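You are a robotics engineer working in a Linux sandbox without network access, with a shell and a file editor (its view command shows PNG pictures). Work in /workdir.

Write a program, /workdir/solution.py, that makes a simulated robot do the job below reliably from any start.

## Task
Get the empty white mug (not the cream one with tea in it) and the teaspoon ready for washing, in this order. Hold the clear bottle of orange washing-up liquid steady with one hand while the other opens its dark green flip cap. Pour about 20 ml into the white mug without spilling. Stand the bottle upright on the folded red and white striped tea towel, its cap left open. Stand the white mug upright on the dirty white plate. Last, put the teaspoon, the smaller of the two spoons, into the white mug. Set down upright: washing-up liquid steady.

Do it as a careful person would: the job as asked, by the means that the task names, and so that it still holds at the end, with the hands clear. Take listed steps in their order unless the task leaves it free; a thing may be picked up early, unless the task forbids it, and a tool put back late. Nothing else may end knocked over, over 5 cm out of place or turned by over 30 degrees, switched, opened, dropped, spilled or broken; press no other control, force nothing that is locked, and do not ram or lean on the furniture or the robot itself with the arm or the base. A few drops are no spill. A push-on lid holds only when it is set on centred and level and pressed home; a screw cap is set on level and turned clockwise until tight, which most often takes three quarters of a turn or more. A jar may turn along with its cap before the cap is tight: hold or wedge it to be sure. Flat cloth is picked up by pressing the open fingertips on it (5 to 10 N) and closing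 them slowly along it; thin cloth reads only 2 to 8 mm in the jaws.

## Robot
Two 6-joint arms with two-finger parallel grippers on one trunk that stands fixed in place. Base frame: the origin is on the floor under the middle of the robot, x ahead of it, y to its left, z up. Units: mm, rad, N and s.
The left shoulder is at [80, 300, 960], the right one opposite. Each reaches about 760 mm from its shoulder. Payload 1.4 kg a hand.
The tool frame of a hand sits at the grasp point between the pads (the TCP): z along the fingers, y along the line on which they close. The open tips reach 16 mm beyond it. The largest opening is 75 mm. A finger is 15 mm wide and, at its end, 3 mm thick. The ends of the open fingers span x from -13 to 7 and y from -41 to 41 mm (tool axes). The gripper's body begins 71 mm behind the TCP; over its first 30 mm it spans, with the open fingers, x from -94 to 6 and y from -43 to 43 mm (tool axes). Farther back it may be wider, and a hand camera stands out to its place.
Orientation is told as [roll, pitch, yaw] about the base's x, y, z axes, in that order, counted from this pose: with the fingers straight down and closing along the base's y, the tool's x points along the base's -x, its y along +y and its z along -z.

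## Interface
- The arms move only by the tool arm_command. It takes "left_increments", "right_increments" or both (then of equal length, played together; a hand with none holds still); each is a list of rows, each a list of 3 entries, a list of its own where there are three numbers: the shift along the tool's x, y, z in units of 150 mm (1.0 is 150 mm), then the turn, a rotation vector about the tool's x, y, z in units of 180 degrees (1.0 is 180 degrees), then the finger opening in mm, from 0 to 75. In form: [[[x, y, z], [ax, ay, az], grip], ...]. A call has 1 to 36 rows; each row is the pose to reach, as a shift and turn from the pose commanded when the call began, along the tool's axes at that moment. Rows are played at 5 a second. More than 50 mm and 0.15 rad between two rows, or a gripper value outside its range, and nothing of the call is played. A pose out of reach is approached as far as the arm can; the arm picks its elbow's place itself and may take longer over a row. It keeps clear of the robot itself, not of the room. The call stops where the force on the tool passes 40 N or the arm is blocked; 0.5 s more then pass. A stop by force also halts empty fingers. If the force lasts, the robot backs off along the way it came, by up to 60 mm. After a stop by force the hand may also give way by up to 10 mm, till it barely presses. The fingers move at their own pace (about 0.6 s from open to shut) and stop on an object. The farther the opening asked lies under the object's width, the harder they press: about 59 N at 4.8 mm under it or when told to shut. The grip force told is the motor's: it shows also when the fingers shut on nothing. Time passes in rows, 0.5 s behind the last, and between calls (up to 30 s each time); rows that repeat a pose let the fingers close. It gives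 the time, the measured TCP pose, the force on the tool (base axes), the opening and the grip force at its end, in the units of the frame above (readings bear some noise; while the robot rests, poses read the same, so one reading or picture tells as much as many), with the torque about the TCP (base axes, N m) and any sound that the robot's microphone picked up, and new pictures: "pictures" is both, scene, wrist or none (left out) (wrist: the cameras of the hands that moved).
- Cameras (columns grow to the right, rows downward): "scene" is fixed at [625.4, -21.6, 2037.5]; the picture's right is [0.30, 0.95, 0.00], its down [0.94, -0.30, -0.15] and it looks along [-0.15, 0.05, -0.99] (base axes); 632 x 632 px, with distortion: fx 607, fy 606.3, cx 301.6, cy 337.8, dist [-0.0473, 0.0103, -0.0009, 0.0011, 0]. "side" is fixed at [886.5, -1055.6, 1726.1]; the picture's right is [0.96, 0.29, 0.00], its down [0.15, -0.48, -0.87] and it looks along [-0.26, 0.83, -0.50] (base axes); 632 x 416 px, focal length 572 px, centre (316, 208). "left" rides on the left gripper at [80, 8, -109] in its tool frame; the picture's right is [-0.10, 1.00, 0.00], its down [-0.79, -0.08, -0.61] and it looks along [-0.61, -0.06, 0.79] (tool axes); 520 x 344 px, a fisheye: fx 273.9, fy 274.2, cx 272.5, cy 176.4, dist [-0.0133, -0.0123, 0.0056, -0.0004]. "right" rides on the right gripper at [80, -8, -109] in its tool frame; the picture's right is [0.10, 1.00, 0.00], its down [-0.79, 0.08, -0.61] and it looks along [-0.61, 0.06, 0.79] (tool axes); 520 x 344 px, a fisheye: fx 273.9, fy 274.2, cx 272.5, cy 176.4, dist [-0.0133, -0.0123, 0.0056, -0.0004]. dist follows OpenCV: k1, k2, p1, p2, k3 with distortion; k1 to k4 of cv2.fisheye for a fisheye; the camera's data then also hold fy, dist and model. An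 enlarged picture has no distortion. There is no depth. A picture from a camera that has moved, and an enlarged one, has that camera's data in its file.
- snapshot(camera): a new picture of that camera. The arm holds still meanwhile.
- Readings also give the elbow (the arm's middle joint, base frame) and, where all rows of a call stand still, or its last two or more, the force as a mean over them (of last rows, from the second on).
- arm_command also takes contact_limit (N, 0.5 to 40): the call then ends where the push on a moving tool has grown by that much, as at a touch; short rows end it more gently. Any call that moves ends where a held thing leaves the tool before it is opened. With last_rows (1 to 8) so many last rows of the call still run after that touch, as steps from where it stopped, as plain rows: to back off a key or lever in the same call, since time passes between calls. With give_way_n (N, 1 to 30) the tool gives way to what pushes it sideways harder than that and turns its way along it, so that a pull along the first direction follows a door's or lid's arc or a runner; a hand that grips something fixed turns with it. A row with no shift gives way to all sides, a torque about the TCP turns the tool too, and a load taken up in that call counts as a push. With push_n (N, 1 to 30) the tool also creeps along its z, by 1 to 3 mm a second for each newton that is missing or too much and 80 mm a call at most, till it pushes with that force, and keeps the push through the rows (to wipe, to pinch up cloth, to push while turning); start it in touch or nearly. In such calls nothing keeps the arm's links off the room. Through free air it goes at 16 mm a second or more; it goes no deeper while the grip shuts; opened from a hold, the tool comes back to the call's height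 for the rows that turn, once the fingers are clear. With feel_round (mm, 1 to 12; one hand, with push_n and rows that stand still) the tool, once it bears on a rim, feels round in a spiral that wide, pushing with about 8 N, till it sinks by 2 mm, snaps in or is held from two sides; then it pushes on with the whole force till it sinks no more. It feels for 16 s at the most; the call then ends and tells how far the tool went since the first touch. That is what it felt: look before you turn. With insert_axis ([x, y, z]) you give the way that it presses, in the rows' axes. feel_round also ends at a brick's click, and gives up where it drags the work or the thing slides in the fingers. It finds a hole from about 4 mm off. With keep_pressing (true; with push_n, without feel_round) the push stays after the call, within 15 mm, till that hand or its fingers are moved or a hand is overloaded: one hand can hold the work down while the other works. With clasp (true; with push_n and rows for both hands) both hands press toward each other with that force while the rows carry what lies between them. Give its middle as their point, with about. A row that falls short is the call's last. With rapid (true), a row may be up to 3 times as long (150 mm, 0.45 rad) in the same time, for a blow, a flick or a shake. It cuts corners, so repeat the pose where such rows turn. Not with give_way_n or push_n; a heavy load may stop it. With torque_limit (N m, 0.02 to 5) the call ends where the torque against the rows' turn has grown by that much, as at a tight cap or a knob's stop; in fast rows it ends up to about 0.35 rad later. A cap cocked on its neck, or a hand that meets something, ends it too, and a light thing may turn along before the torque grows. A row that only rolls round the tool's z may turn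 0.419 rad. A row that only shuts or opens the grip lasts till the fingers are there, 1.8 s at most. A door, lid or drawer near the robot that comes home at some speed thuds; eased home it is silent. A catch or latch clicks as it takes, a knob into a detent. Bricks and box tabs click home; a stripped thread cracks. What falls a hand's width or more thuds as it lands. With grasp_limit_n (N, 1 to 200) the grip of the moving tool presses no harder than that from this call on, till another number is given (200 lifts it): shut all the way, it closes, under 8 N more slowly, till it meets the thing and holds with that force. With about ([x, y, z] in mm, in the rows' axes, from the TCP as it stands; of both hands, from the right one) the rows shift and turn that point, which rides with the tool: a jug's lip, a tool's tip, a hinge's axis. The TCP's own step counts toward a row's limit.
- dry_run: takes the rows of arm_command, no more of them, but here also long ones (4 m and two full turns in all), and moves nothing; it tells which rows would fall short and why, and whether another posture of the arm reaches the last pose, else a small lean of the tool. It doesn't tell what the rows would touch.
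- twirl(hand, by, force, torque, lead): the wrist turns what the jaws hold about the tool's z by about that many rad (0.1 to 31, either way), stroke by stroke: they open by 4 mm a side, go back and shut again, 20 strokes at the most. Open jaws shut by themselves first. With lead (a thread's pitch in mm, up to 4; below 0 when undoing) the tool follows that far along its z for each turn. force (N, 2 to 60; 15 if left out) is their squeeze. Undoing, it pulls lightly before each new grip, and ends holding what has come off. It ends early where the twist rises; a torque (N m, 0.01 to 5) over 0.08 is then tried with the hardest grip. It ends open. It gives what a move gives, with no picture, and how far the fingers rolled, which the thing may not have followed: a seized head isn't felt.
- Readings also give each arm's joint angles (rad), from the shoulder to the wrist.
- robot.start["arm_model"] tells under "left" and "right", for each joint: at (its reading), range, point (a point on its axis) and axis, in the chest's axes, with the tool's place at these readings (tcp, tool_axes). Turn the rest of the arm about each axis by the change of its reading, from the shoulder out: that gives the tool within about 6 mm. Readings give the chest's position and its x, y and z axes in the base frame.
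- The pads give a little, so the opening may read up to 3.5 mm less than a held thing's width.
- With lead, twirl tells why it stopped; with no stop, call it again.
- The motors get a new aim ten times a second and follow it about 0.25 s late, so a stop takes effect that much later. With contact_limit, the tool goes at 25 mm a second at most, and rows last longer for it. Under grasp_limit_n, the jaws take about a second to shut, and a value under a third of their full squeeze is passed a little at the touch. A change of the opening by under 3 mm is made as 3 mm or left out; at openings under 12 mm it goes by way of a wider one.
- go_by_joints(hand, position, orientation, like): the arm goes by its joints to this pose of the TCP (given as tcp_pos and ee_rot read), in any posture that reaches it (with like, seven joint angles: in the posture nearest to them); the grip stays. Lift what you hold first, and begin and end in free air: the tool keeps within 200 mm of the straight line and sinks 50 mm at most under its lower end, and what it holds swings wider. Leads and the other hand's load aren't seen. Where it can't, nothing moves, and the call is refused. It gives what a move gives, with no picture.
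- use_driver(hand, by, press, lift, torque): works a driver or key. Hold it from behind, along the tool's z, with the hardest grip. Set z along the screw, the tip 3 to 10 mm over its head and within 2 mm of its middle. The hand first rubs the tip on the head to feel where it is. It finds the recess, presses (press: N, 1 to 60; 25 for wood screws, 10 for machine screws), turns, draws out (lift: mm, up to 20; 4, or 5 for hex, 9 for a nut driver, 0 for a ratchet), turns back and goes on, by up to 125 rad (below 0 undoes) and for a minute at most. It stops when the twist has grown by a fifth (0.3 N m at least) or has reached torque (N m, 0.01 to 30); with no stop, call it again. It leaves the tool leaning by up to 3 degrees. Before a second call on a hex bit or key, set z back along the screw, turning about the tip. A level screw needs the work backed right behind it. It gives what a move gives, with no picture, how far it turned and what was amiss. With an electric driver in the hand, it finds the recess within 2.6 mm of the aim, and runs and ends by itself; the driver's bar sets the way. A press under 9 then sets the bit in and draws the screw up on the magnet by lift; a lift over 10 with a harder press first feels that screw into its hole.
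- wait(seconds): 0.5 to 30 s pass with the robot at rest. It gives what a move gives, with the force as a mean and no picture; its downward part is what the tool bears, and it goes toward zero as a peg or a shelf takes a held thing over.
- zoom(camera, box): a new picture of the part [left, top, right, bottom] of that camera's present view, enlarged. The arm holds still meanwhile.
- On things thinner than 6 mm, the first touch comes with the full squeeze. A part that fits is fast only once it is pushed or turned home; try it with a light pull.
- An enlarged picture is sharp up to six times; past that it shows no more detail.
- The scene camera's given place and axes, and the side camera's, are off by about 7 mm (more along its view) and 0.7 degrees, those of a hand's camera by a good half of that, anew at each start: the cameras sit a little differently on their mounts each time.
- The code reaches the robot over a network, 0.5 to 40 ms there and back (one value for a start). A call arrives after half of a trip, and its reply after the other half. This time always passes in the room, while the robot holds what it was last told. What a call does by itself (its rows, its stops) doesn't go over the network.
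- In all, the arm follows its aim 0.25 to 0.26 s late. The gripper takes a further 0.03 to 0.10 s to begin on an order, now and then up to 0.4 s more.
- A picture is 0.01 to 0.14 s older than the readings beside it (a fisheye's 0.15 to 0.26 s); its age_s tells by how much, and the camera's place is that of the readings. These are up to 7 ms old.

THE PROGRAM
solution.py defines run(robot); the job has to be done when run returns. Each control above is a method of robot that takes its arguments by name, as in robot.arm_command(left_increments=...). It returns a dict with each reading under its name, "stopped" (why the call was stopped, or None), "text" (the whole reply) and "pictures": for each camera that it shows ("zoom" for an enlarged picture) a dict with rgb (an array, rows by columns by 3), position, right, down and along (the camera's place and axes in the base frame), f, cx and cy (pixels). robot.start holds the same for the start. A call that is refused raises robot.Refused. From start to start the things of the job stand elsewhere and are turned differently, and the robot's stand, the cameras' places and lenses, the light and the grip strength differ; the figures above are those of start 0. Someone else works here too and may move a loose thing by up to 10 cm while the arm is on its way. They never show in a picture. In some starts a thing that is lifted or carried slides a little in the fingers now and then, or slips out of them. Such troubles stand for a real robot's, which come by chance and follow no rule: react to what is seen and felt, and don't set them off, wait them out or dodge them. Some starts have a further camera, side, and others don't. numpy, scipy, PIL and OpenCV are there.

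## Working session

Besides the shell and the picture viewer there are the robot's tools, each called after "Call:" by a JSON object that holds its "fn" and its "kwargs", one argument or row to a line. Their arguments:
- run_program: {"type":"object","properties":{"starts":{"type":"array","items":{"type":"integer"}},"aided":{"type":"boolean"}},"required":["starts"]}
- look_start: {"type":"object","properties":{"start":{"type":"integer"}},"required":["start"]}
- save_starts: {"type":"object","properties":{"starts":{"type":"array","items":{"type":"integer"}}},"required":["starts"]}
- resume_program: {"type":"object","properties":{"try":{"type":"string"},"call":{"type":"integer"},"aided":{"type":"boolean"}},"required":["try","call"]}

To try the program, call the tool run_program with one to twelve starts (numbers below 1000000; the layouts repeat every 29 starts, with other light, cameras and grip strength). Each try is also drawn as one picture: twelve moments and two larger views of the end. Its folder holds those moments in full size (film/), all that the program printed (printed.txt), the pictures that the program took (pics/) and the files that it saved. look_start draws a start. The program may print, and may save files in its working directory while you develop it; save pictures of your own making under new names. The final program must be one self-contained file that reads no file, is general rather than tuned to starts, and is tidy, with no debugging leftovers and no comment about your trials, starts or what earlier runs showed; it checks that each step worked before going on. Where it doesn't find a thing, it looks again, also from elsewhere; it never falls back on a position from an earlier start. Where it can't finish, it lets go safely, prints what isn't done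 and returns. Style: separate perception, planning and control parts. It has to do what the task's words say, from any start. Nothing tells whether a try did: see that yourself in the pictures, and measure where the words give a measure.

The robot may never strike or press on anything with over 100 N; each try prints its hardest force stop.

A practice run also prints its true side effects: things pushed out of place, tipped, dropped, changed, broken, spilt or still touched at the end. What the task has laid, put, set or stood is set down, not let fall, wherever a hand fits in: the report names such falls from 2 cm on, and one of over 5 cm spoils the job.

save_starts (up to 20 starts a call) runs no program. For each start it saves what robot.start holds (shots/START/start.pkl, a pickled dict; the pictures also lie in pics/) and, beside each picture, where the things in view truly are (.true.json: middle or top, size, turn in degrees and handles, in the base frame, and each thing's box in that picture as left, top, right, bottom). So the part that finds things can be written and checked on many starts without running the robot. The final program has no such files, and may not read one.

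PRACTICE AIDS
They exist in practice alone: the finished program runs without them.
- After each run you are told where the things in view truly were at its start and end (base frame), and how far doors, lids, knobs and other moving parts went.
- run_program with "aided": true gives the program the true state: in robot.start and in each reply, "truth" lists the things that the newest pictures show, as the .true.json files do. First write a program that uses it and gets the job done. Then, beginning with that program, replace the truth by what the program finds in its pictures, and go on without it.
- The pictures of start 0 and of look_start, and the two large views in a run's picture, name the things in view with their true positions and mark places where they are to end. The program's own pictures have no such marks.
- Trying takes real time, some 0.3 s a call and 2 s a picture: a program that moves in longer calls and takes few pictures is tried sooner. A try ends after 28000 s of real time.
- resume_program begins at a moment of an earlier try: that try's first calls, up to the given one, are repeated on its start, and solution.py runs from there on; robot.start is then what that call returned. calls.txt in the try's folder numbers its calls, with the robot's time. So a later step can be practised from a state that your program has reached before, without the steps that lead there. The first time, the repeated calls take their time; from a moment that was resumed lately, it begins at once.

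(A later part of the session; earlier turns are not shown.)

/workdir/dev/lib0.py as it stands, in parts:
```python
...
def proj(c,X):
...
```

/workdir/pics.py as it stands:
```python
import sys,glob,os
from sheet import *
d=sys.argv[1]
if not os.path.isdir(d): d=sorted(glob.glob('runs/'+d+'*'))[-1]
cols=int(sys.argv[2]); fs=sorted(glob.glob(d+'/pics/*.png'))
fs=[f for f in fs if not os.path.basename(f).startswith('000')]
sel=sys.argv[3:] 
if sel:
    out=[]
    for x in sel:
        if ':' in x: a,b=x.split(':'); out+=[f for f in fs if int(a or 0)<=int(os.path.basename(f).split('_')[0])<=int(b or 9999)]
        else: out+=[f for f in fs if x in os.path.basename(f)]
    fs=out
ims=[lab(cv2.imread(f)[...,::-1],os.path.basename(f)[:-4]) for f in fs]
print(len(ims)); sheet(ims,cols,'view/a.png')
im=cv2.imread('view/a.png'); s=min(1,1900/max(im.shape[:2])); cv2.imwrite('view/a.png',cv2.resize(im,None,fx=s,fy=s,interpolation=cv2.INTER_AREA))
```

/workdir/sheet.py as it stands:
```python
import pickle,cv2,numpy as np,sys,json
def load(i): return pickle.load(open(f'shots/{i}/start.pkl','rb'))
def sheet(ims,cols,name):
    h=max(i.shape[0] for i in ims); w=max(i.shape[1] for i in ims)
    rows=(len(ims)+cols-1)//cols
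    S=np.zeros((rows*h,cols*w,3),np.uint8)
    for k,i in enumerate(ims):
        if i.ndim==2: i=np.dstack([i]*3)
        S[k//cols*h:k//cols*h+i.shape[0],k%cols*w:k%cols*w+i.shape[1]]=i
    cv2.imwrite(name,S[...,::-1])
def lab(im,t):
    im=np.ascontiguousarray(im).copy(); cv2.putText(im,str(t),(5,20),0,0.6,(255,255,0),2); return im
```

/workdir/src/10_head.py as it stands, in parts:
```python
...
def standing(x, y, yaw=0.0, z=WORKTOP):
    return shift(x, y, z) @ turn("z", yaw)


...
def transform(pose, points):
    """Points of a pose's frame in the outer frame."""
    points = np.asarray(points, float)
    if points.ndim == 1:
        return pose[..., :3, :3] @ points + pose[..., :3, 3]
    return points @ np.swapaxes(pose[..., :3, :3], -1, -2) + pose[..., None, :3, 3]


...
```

View /workdir/view/a.png

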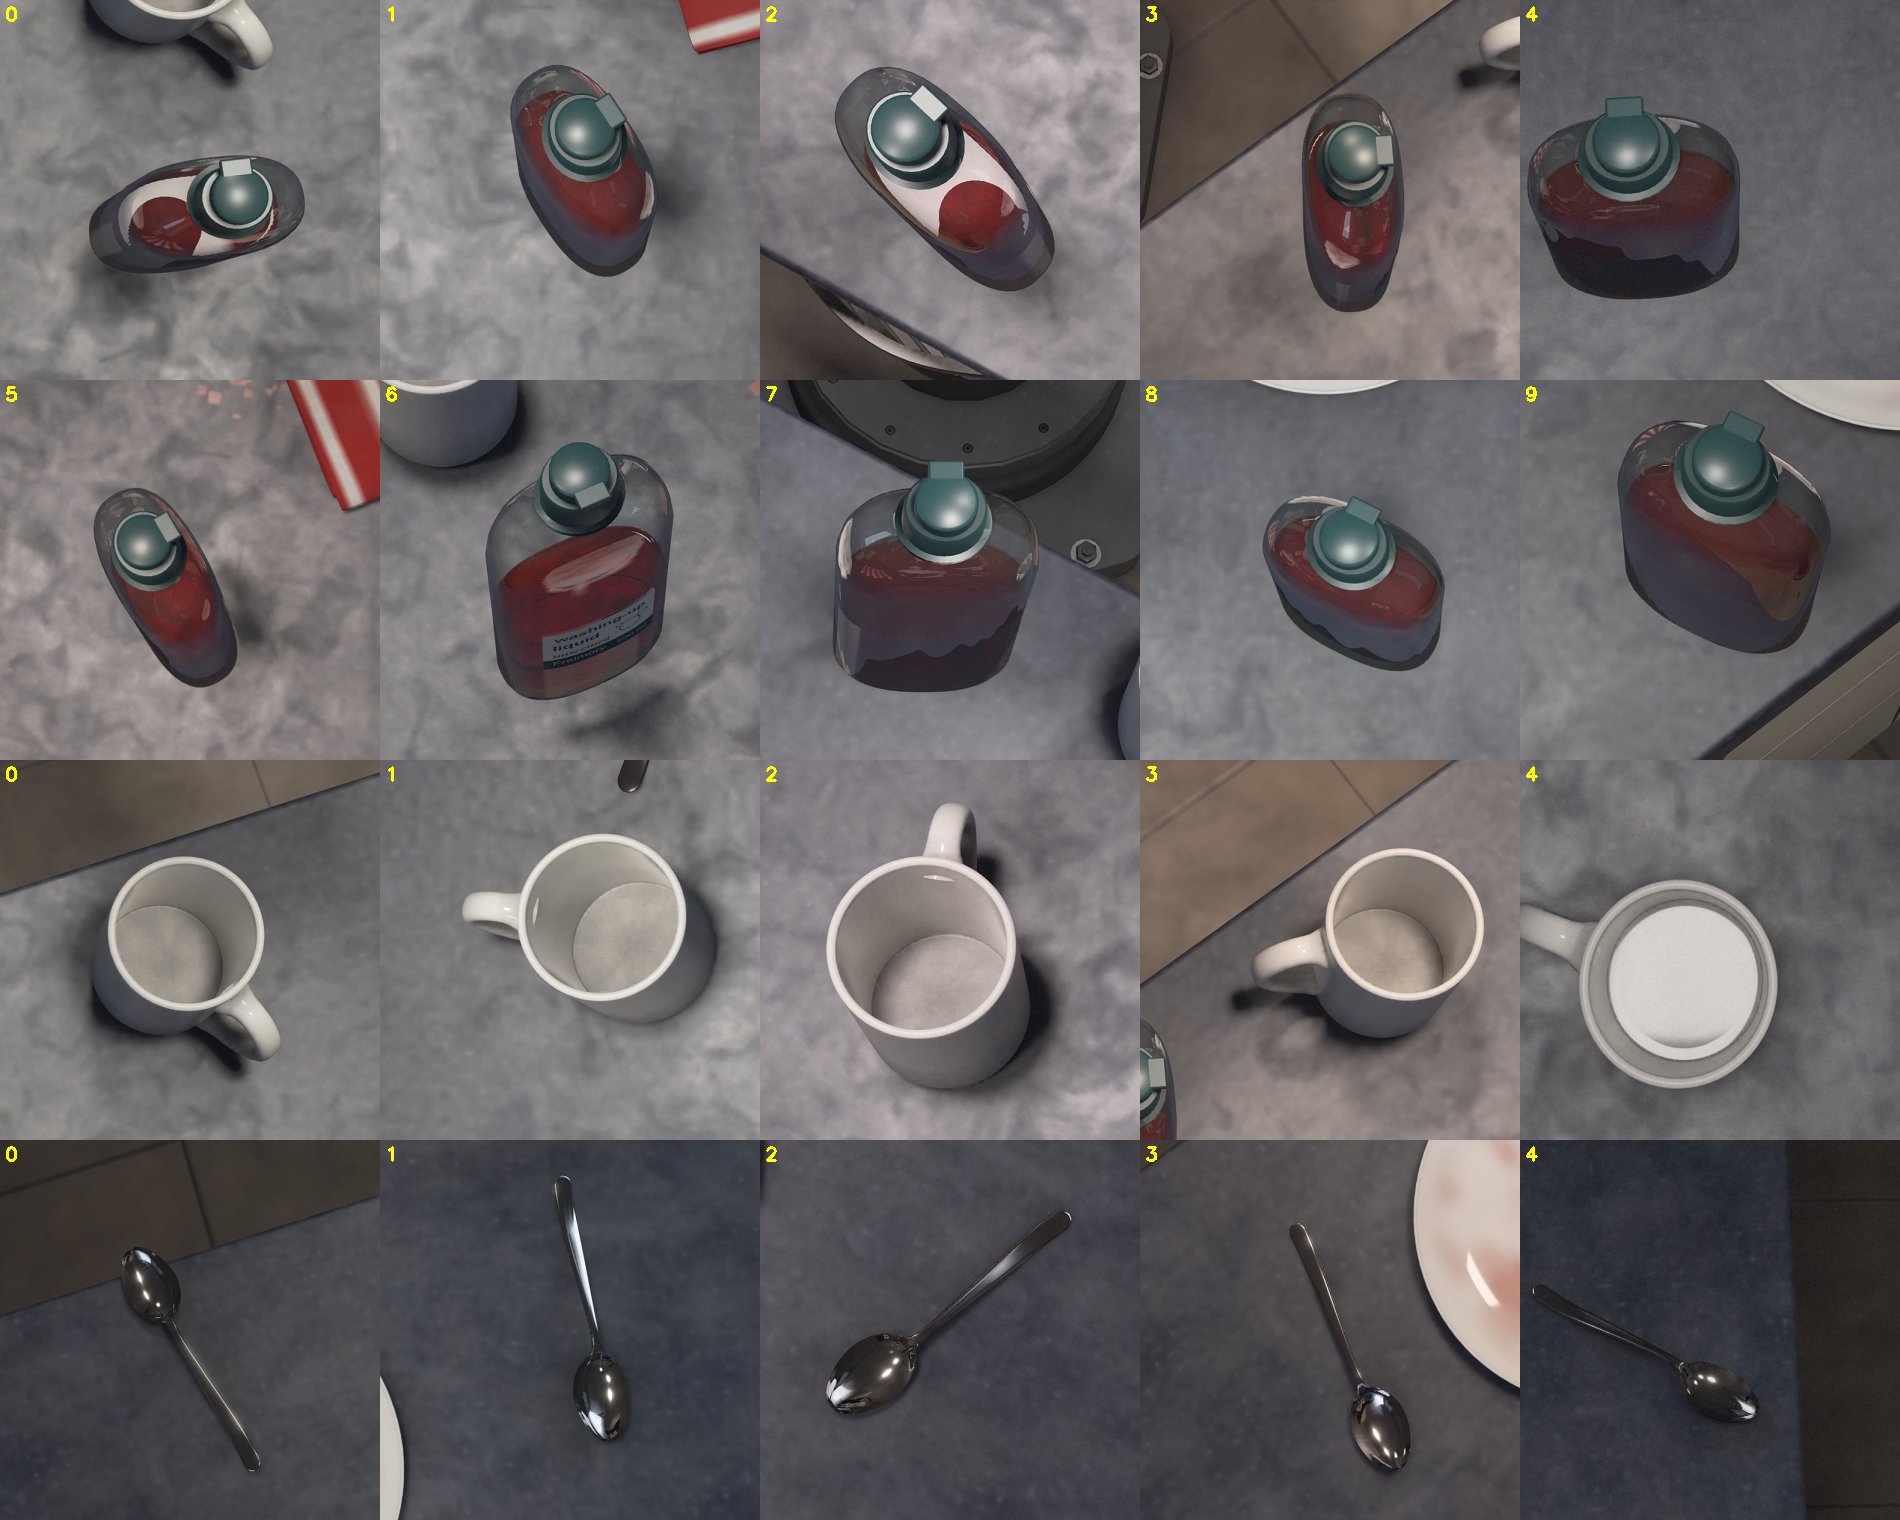

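```bash
cd /workdir; ls runs/014_start14 runs/014_start14/pics | head -60; for f in dev/e5.py dev/e6.py; do echo "--- $f"; cat $f; done; ls runs/01[0-3]*/pics | head -100 | tr '\n' ' '
```

```text
runs/014_start14:
calls.txt
film
film.png
pics
printed.txt
solution.py

runs/014_start14/pics:
062_left.json
062_left.png
063_scene.json
063_scene.png
066_left.json
066_left.png
067_zoom.json
067_zoom.png
069_left.json
069_left.png
070_zoom.json
070_zoom.png
072_left.json
072_left.png
073_zoom.json
073_zoom.png
076_left.json
076_left.png
077_zoom.json
077_zoom.png
079_left.json
079_left.png
080_zoom.json
080_zoom.png
082_left.json
082_left.png
083_zoom.json
083_zoom.png
085_left.json
085_left.png
086_zoom.json
086_zoom.png
090_zoom.json
090_zoom.png
099_scene.json
099_scene.png
100_right.json
100_right.png
--- dev/e5.py
def run(robot):
    b=Bot2(robot); b.grip['right']=0; b.grip['left']=60
    b.snap('left'); b.snap('scene'); 
    h='left'; up=np.array([0,0,1.])
    def show(z=True):
        if z: b.zoom(h,b.pose(h)[0]+b.pose(h)[1]@[0,0,10],80,cam=b.snap(h))
        t=b.true('washing-up liquid bottle'); print('   lid',b.true('flip lid')['now'],t['centre'],t['tilt'],t['yaw'],b.s['right_force'],b.s['right_tcp_pos'],b.s['left_wrist_torque'],b.s['left_force'])
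    L=b.true('flip lid'); piv=np.array(L['pivot']); ax=np.array(L['axis']); ax/=np.linalg.norm(ax); t=np.cross(up,ax); print(L,t)
    R=aim(-70,5); f=Rz(rad(-70))[:,0]
    P=piv+t*14+f*12+up*14-R@[7,0,16]
    b.move(h,P,R,fix=1); show()
    for d in (20,30,40,50,60,70):
        b.move(h,P-t*d,R); show()
    b.rel(h,up*20-f*50); b.move(h,[330,330,1200],aim(0,5)); b.zoom('scene',piv,40)
    for x in b.s['truth']: print(x)
    h='right'
    b.cmd[h]=(b.pose(h)[0]+[0,0,-8],b.pose(h)[1])
    def lq():
        print('   qc-qm',(ik(h,*b.cmd[h])[0]-b.q(h))*1000)
    b.rel(h,up*40,learn=False); lq(); b.rel(h,up*40,fix=2); lq()
    b.move(h,[520,60,1090],aim(50,3),fix=2); lq(); b.snap('scene'); show(False); b.snap('right')
    for x in b.s['truth']: print(x)
--- dev/e6.py
def run(robot):
    b=Bot2(robot); b.grip['right']=0; b.grip['left']=60
    h='right'; up=np.array([0,0,1.])
    b.bias[h]=np.array([0,-69,-9,-114,-16,14])*1e-3
    b.cmd[h]=fk(h,b.q(h)+np.array([1.42,-68.92,-8.88,-114.16,-16.21,14.22])*1e-3)[:2]
    b.snap('right'); b.snap('scene'); b.snap('side')
    t=b.true('washing-up liquid bottle'); p,R=b.pose(h)
    mouth=R.T@(np.array(t['centre'])+[0,0,107]-p); print(mouth)
    mug=np.array([503,299.5,1000.])
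    def show():
        b.zoom('side',mug,50); b.zoom('scene',mug,50); b.snap('right')
        t=b.true('washing-up liquid bottle'); print('   ',b.s['t'],t,b.s['right_force'],b.s['right_wrist_torque'],'qc-qm',(ik(h,*b.cmd[h])[0]-b.q(h))*1000)
        print('   ',b.true('mug'),b.s.get('sound'))
    def pose(a,dz=25):
        R=aim(30,3,-a); return mug+up*dz-R[:,0]*(8)*-0-R@mouth+Rz(rad(30))@[0,-12,0],R
    b.move(h,[540,190,1090],aim(30,3),fix=1); show()
    b.move(h,*pose(45,90),fix=1); show()
    for a,dz in ((60,65),(70,50),(75,45),(80,40),(85,35),(90,30),(95,28),(100,25)):
        o=b.move(h,*pose(a,dz)); print(o['text'][-300:]); show()
    for i in range(3):
        b.upd(robot.wait(seconds=1.0)); show()
    b.move(h,*pose(60,65)); show()
    b.move(h,[540,190,1090],aim(30,3),fix=1); show()
runs/010_start14/pics: 022_left.json 022_left.png 023_scene.json 023_scene.png 032_left.json 032_left.png 033_zoom.json 033_zoom.png 034_zoom.json 034_zoom.png 037_left.json 037_left.png 038_zoom.json 038_zoom.png 046_left.json 046_left.png 047_zoom.json 047_zoom.png  runs/011_start14/pics: 022_left.json 022_left.png 023_scene.json 023_scene.png 032_left.json 032_left.png 033_zoom.json 033_zoom.png 034_zoom.json 034_zoom.png 036_left.json 036_left.png 037_zoom.json 037_zoom.png 041_left.json 041_left.png 042_zoom.json 042_zoom.png 045_left.json 045_left.png 046_zoom.json 046_zoom.png 048_left.json 048_left.png 049_zoom.json 049_zoom.png 051_left.json 051_left.png 052_zoom.json 052_zoom.png  runs/012_start14/pics: 022_left.json 022_left.png 023_scene.json 023_scene.png 039_left.json 039_left.png 040_zoom.json 040_zoom.png 041_zoom.json 041_zoom.png 043_left.json 043_left.png 044_zoom.json 044_zoom.png 047_left.json 047_left.png 048_zoom.json 048_zoom.png 051_left.json 051_left.png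 052_zoom.json 052_zoom.png 055_left.json 055_left.png 056_zoom.json 056_zoom.png 058_left.json 058_left.png 059_zoom.json 059_zoom.png 061_left.json 061_left.png 062_zoom.json 062_zoom.png 064_left.json 064_left.png 065_zoom.json 065_zoom.png  runs/013_start14/pics: 022_left.json 022_left.png 023_scene.json 023_scene.png 038_left.json 038_left.png 039_zoom.json 
```

```bash
cd /workdir; tail -45 runs/013_start14/solution.py | sed -n '/def run/,$p'; cat runs/013_start14/printed.txt | cut -c1-200 | head -50; python3 - <<'E'
from sheet import *
import glob
fs=sorted(glob.glob('runs/013_start14/pics/*left.png'))[1:5]+sorted(glob.glob('runs/014_start14/pics/*left.png'))[-4:]+['runs/014_start14/pics/100_right.png']
ims=[lab(cv2.imread(f)[...,::-1],f[-12:-4]) for f in fs]
for i in (0,1,2): ims.append(lab(load(i)['pictures']['left']['rgb'],i))
sheet(ims,3,'view/a.png')
E
```

```text
def run(robot):
    b=Bot2(robot); b.grip['right']=0
    b.snap('left'); b.snap('scene'); 
    h='left'; up=np.array([0,0,1.])
    def show(z=True):
        if z: b.zoom(h,b.pose(h)[0]+b.pose(h)[1]@[0,0,10],80,cam=b.snap(h))
        t=b.true('washing-up liquid bottle'); print('   lid',b.true('flip lid')['now'],t['centre'],t['tilt'],t['yaw'],b.s['right_force'],b.s['right_tcp_pos'],b.s['left_wrist_torque'],b.s['left_force'])
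    b.rel(h,[-40,100,30]); b.move(h,[470,80,1150],aim(-65,5))
    b.fingers('right',0,grasp_limit_n=200)
    b.rel('right',up*25,learn=False); show(False); b.move('right',[480,-40,1055],aim(80,3),learn=False); show(False); b.move('right',[480,-40,1025],aim(80,5),learn=False); show(False)
    L=b.true('flip lid'); piv=np.array(L['pivot']); ax=np.array(L['axis']); ax/=np.linalg.norm(ax); C=np.array(L['centre'])
    for yaw,pitch in ((-70,5),):
        R=aim(yaw,pitch); f=Rz(rad(yaw))[:,0]
        P=C+f*10+up*0-R@[7,0,16]
        b.fingers(h,60); b.move(h,P-f*40+up*10,R)
        b.move(h,P,R,fix=3); show(); b.zoom('scene',C,40)
        b.fingers(h,0); show()
        p0,R0=b.pose(h)
        for a in (5,10,15,20,30,40):
            Q=rv(ax*rad(a)); b.move(h,piv+Q@(p0-piv),Q@R0,learn=False); show(a%10==0)
        o=b.fingers(h,60); show(); b.rel(h,-f*50); show()
22.1 left -> [ 439.    99.7 1173.8] err [ 3.2 -1.7  3.4] [-0.31 -0.81 -0.63] F [2.6, -2.7, 2.3] op 75.0 0.0
25.8 left -> [ 470.   80. 1150.] err [ 1.2 -2.1 -0.2] [ 0.13 -0.23  0.24] F [-3.3, 0.6, -1.2] op 75.0 0.0
  grip right 0 -> 44.6 57.2 [530.9, -36.4, 1029.1]
27.9 right -> [ 530.9  -36.4 1054.1] err [ -0.9  -0.4 -22.4] [-1.25  2.96  0.13] F [-0.5, -0.4, -7.3] op 44.6 56.7
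   lid -0.0 [516.0, -43.0, 1008.0] 3 -134.0 [-0.5, -0.4, -7.3] [530.0, -36.8, 1031.7] [0.04, 0.07, 0.03] [-2.9, -0.7, -2.2]
29.8 right -> [ 480.  -40. 1055.] err [ -2.7   0.6 -22.1] [-1.16  3.7   0.12] F [-5.0, -1.3, -2.8] op 44.6 56.2
   lid -0.0 [467.0, -46.0, 1008.0] 3 -99.0 [-5.0, -1.3, -2.8] [477.3, -39.4, 1032.9] [0.02, 0.01, 0.07] [-2.8, 0.3, -1.3]
30.6 right -> [ 480.  -40. 1025.] err [-4.3  3.6  6.3] [0.57 0.33 1.17] F [1.5, -0.5, 4.1] op 44.6 56.7
   lid -0.0 [467.0, -44.0, 1007.0] 1 -98.0 [1.5, -0.5, 4.1] [475.7, -36.4, 1031.3] [0.02, 0.03, 0.01] [-2.8, 0.2, -0.4]
  grip left 60 -> 60.1 0.0 [471.9, 77.5, 1151.3]
33.2 left -> [ 449.5    -0.4  1136.37] err [ 0.9  -1.8   0.33] [ 0.4   0.17 -0.07] F [-6.8, 2.2, -2.8] op 60.1 0.1
34.1 left -> [ 463.18  -37.99 1126.37] err [-0.08  0.19  1.73] [ 0.03  0.01 -0.3 ] F [-3.4, 3.9, -1.7] op 60.1 0.1
34.9 left -> [ 463.18  -37.99 1126.37] err [0.42 0.29 2.63] [-0.32 -0.62 -0.21] F [4.2, -2.1, 2.6] op 60.1 0.2
35.6 left -> [ 463.18  -37.99 1126.37] err [0.42 0.19 0.63] [-0.02 -0.19  0.21] F [2.2, 0.2, 0.0] op 60.1 0.0
36.3 left -> [ 463.18  -37.99 1126.37] err [-0.78  0.59 -1.97] [ 0.33  0.5  -0.11] F [-0.7, 0.6, -0.7] op 60.1 0.0
   lid -0.0 [467.0, -44.0, 1007.0] 1 -98.0 [-1.0, -0.2, 4.4] [475.4, -36.3, 1031.3] [-0.08, -0.04, 0.0] [-0.7, 0.6, -0.7]
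  grip left 0 -> 28.8 57.1 [462.7, -37.0, 1124.5]
   lid 0.0 [467.0, -44.0, 1007.0] 1 -98.0 [-0.9, -0.9, 4.2] [475.5, -36.3, 1031.3] [0.03, -0.02, 0.13] [0.5, 0.4, -0.6]
39.0 left -> [ 463.6   -37.1  1126.05] err [ 0.8   1.4  -0.25] [ 0.05 -0.47  0.17] F [-8.5, 4.0, 0.7] op 28.8 56.6
   lid 4.5 [467.0, -44.0, 1007.0] 1 -97.0 [-0.4, -1.8, 3.7] [475.3, -36.3, 1031.3] [-0.22, -0.16, -0.07] [-8.5, 4.0, 0.7]
39.7 left -> [ 464.62  -37.22 1127.51] err [ 0.18  0.92 -0.21] [ 0.06 -0.47  0.14] F [-4.1, 1.8, -2.7] op 28.8 56.4
   lid 9.6 [467.0, -44.0, 1007.0] 1 -97.0 [0.9, -1.1, 3.1] [475.2, -36.2, 1031.4] [-0.06, -0.14, 0.02] [-4.1, 1.8, -2.7]
40.5 left -> [ 465.77  -37.36 1128.88] err [-0.47  0.56  0.22] [ 0.09 -0.4   0.1 ] F [-5.0, 2.0, -3.7] op 28.8 57.2
   lid 14.7 [467.0, -44.0, 1007.0] 1 -97.0 [-1.9, -1.4, 4.7] [475.0, -36.2, 1031.2] [0.02, -0.19, -0.07] [-5.0, 2.0, -3.7]
41.2 left -> [ 467.04  -37.51 1130.15] err [-0.14  0.91  0.35] [ 0.14 -0.34  0.12] F [-5.5, 2.2, -3.1] op 28.8 57.1
   lid 20.0 [467.0, -44.0, 1007.0] 1 -97.0 [-0.9, -0.9, 5.5] [475.0, -36.2, 1031.2] [-0.09, -0.18, -0.02] [-5.5, 2.2, -3.1]
42.2 left -> [ 469.86  -37.86 1132.32] err [0.04 1.36 1.18] [ 0.17 -0.5   0.23] F [-6.7, 1.8, -4.9] op 28.8 56.7
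   lid 30.7 [467.0, -44.0, 1007.0] 1 -97.0 [-0.6, -0.2, 3.8] [475.0, -36.3, 1031.2] [-0.12, -0.21, 0.0] [-6.7, 1.8, -4.9]
43.2 left -> [ 473.02  -38.26 1133.96] err [0.38 0.66 1.54] [ 0.39 -0.77  0.43] F [-10.4, 2.8, -6.3] op 28.8 57.1
   lid 41.3 [467.0, -44.0, 1007.0] 1 -97.0 [-0.3, 0.5, 3.4] [475.1, -36.3, 1031.2] [-0.03, -0.17, 0.09] [-10.4, 2.8, -6.3]
  grip left 60 -> 59.8 0.1 [473.5, -38.1, 1136.9]
   lid 41.3 [467.0, -44.0, 1007.0] 1 -97.0 [-0.4, -0.8, 4.6] [475.2, -36.3, 1031.2] [-0.01, -0.02, 0.01] [0.0, -0.3, -0.2]
46.3 left -> [ 456.4     8.88 1136.9 ] err [ 1.7   0.32 -3.  ] [0.42 0.54 0.3 ] F [-3.1, 0.0, -3.2] op 59.8 0.1
   lid 41.3 [467.0, -44.0, 1007.0] 1 -97.0 [-0.8, -1.2, 4.2] [475.1, -36.1, 1031.2] [0.0, -0.04, 0.08] [-3.1, 0.0, -3.2]
```

View /workdir/view/a.png

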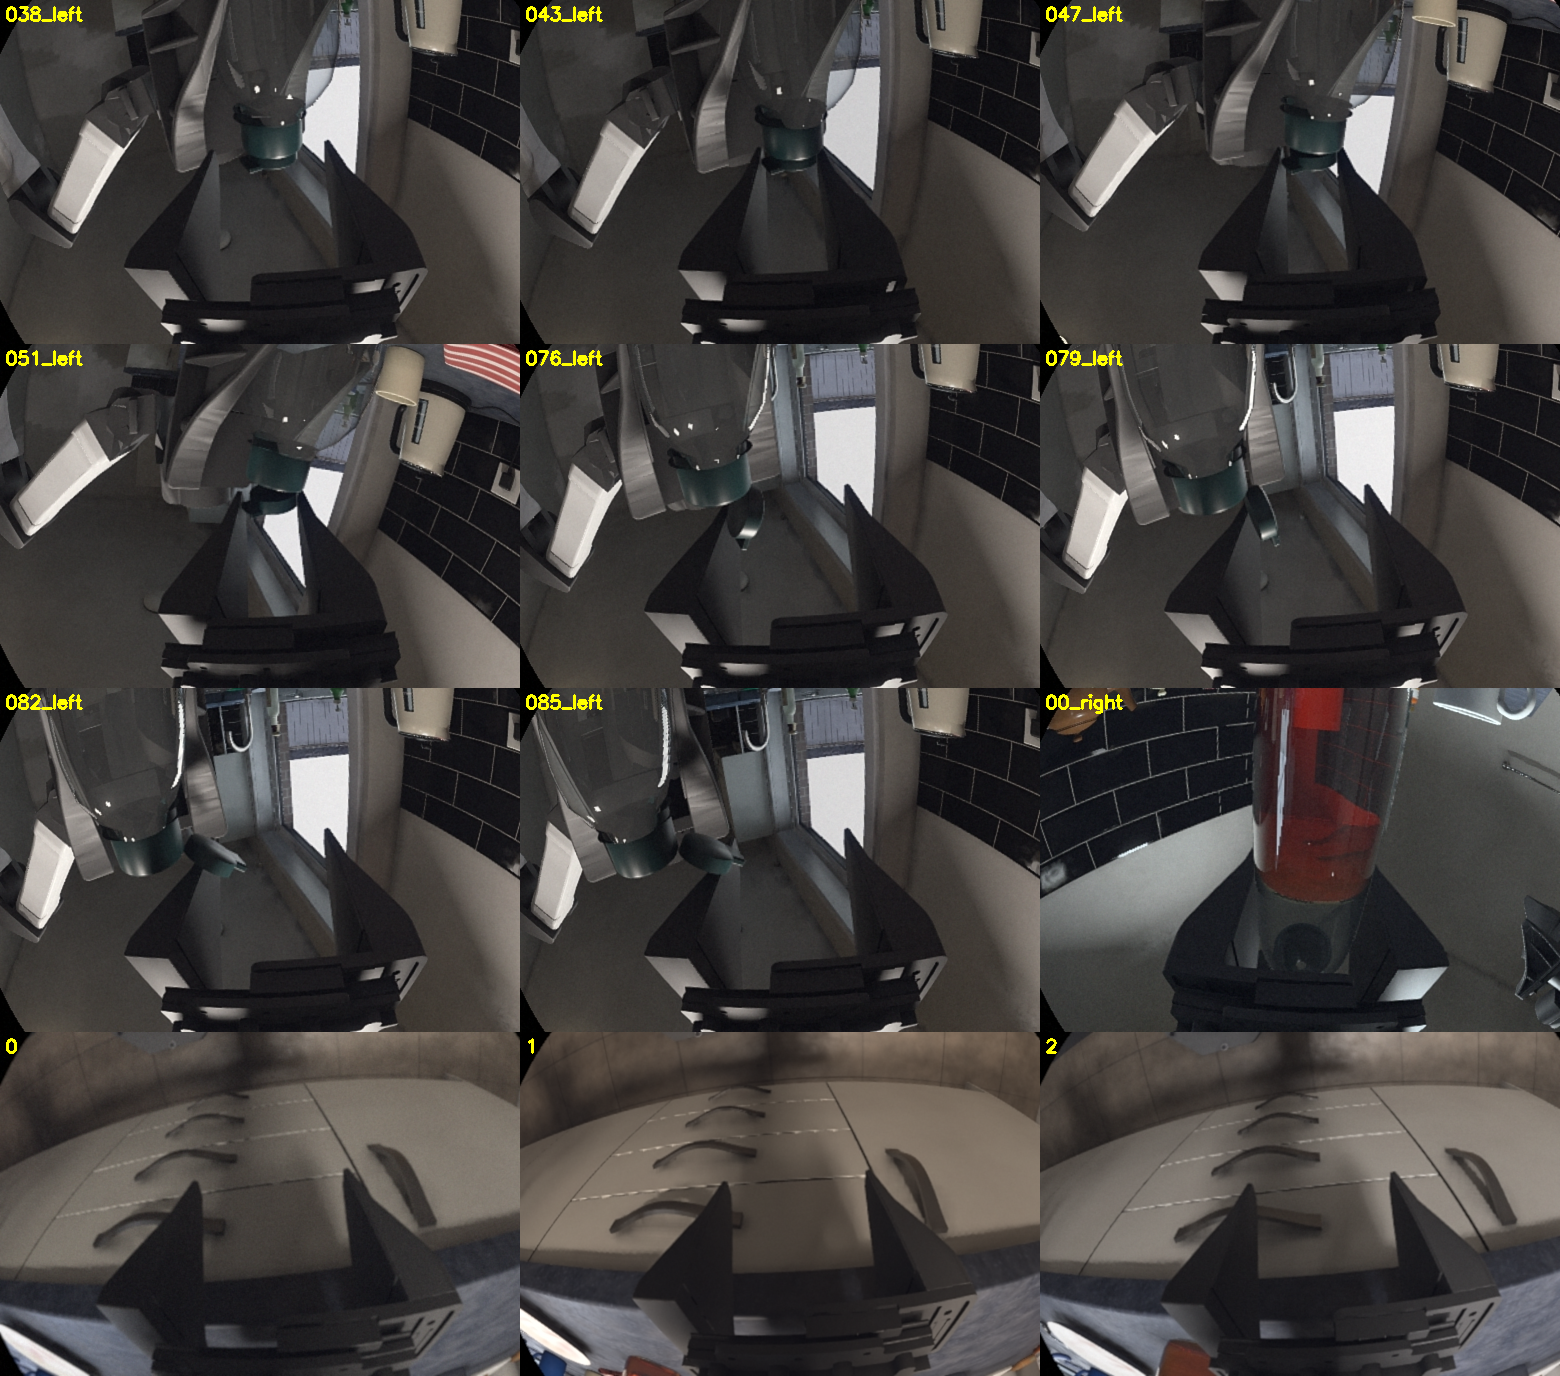

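```bash
cd /workdir; cat runs/014_start14/pics/085_left.json; echo; cat runs/014_start14/pics/086_zoom.json; echo; cat > dev/looks.py <<'E'
import pickle,glob,numpy as np
def look(i):
    d=pickle.load(open(glob.glob(f'/workdir/runs/02[34]_start{i}/look.pkl')[0],'rb'))
    T={}
    for t in d['truth']:
        k={'washing-up liquid bottle':'bottle','folded tea towel':'towel','side plate':'plate','teaspoon':'spoon','flip lid':'lid'}.get(t['name'],t['name'])
        if k in T: continue
        c=np.array(t['centre'],float); yaw=np.radians(t.get('yaw',0))
        if k=='mug': c[:2]-=19*np.array([np.cos(yaw),np.sin(yaw)])
        T[k]=np.array([c[0],c[1],yaw])
    d['T']=T
    return d
E
python3 - <<'E'
exec(open('src/10_head.py').read())
from dev.looks import look
from dev.lib0 import proj
from sheet import *
# rectified spoon and bottle views
ims=[]
for i in (1,2,3,6,9,12):
    d=look(i); x,y,yaw=d['T']['spoon']; c=d['teaspoon']
    g=np.stack(np.meshgrid(np.arange(-90,90,.2),np.arange(-30,30,.2)),-1); P=np.concatenate([g,np.full(g.shape[:2]+(1,),7.)],-1)
    W=transform(standing(x,y,yaw),P.reshape(-1,3)).reshape(P.shape); uv=proj(c,W).astype(np.float32)
    im=cv2.remap(c['rgb'],uv[...,0],uv[...,1],cv2.INTER_LINEAR); im=(255*(im/255.)**.6).astype(np.uint8)
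    for k in range(0,900,50): im[:,k]=im[:,k]//2+60
    for k in range(0,300,50): im[k]=im[k]//2+60
    ims.append(im)
sheet(ims,2,'view/a.png')
E
python3 pics.py 013 4 zoom >/dev/null; cp view/a.png view/b.png
```

```text
{"position": [502.3, 64.7, 1067.8], "right": [0.9372, 0.3355, 0.0955], "down": [-0.2573, 0.4798, 0.8388], "along": [0.2356, -0.8107, 0.5359], "f": 273.9, "cx": 272.5, "cy": 176.4, "fy": 274.2, "dist": [-0.0133, -0.0123, 0.0056, -0.0004], "model": "fisheye", "age_s": 0.22}
{"position": [502.5, 64.7, 1067.9], "right": [0.9371, 0.3357, 0.0957], "down": [-0.2576, 0.4799, 0.8386], "along": [0.2356, -0.8106, 0.5361], "f": 842.4, "cx": 265.1, "cy": 322.3, "age_s": 0.217}
```

View /workdir/view/b.png

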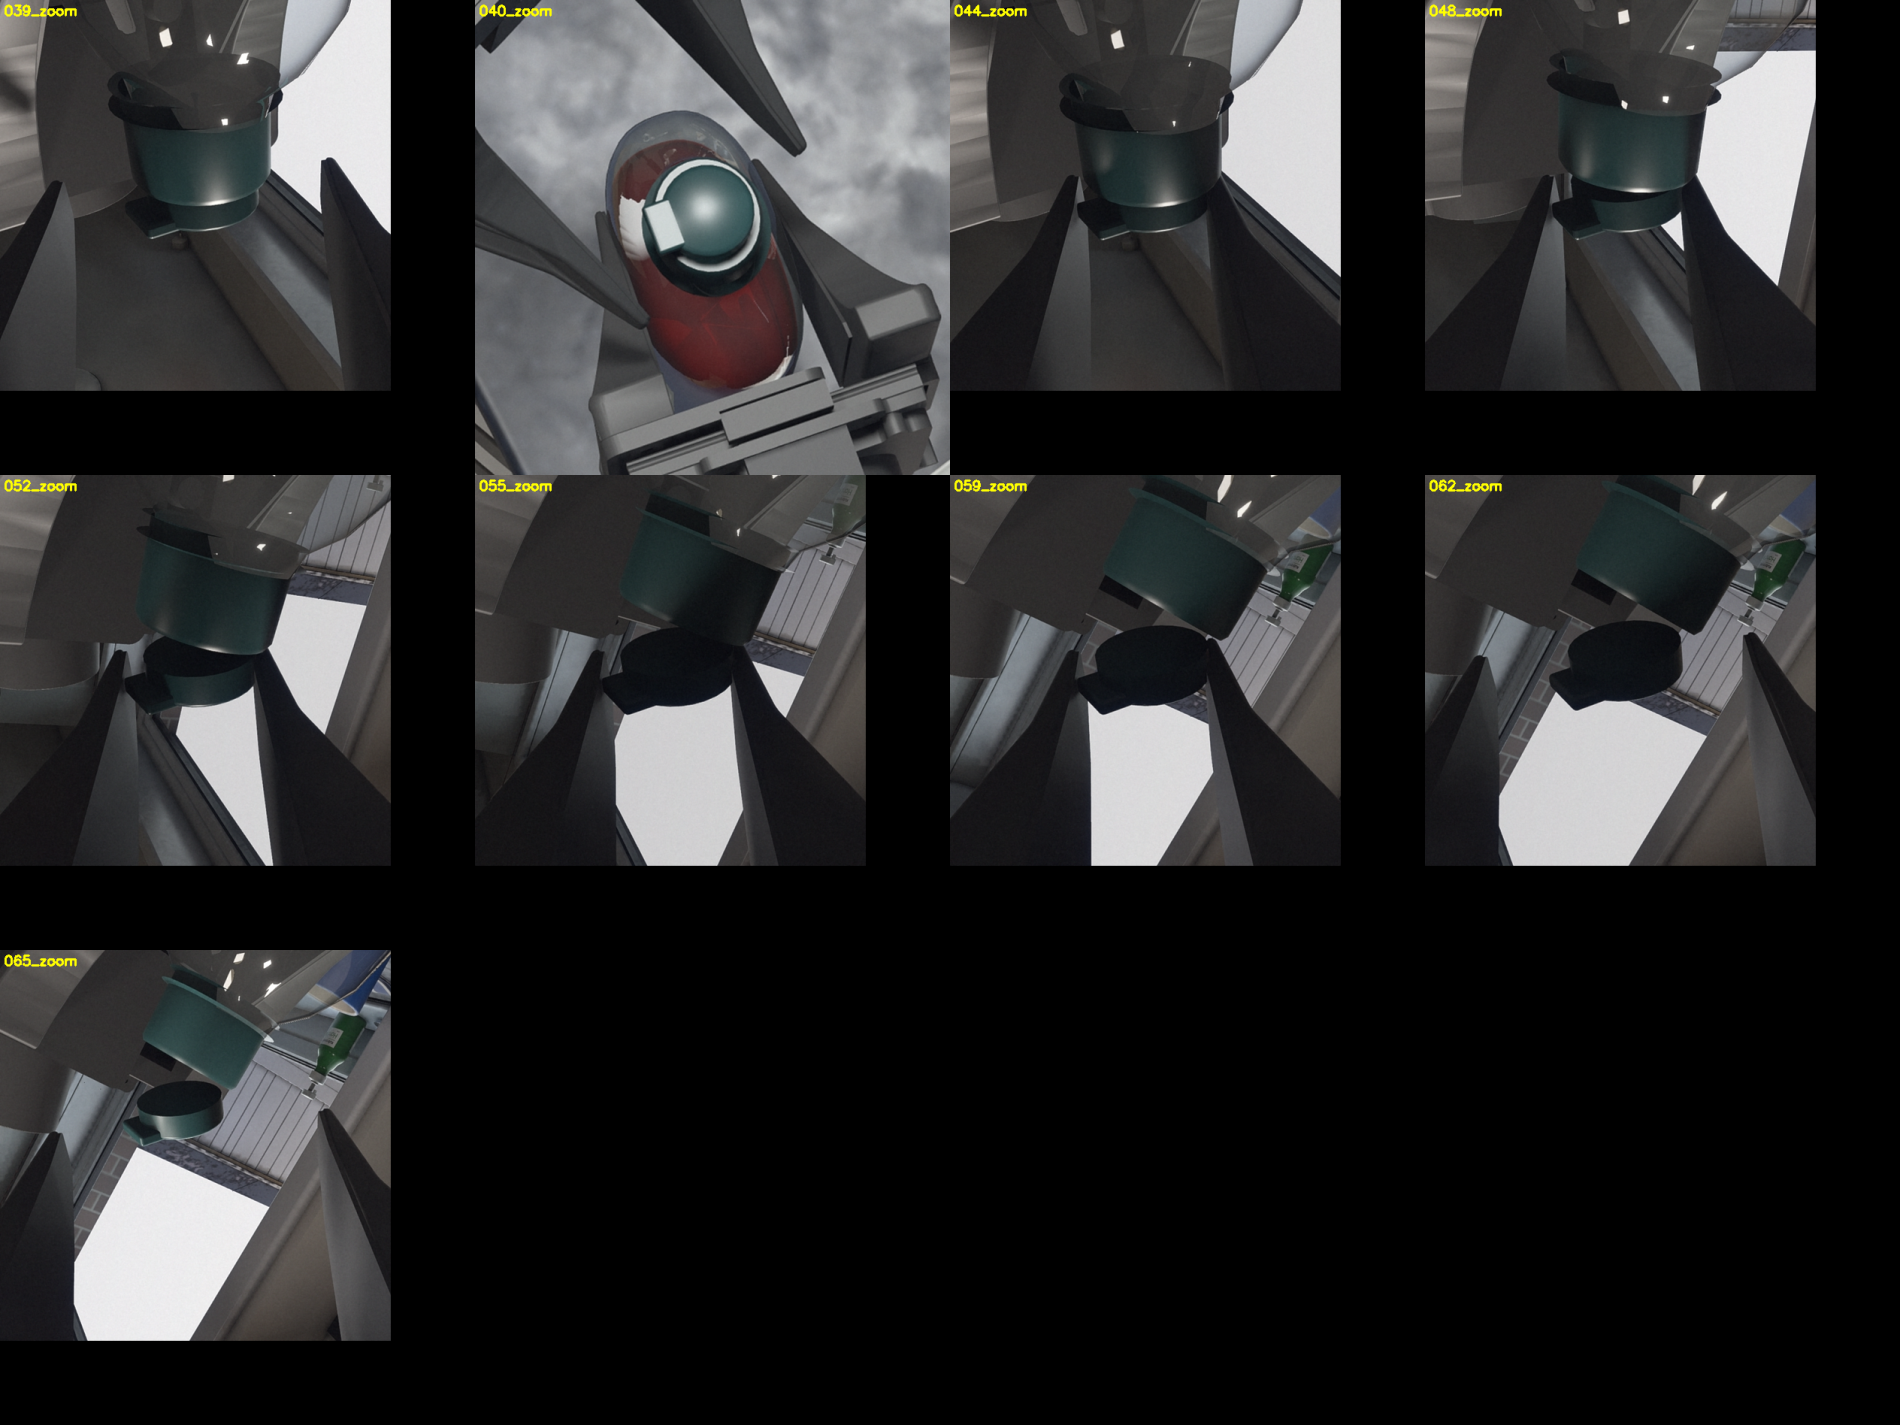

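```bash
cd /workdir; python3 - <<'E'
exec(open('src/10_head.py').read())
from dev.looks import look
from dev.lib0 import proj
from sheet import *
ims=[]
for i in (1,2,3,6,9,12):
    d=look(i); x,y,yaw=d['T']['spoon']; c=d['teaspoon']
    g=np.stack(np.meshgrid(np.arange(-90,90,.2),np.arange(-30,30,.2)),-1); P=np.concatenate([g,np.full(g.shape[:2]+(1,),7.)],-1)
    W=transform(standing(x,y,yaw),P.reshape(-1,3)).reshape(P.shape); uv=proj(c,W).astype(np.float32)
    im=cv2.remap(c['rgb'],uv[...,0],uv[...,1],cv2.INTER_LINEAR); im=(255*(im/255.)**.6).astype(np.uint8)
    for k in range(0,900,50): im[:,k]=im[:,k]//2+60
    for k in range(0,300,50): im[k]=im[k]//2+60
    ims.append(im)
sheet(ims,2,'view/a.png')
E
```

```text
(no output)
```

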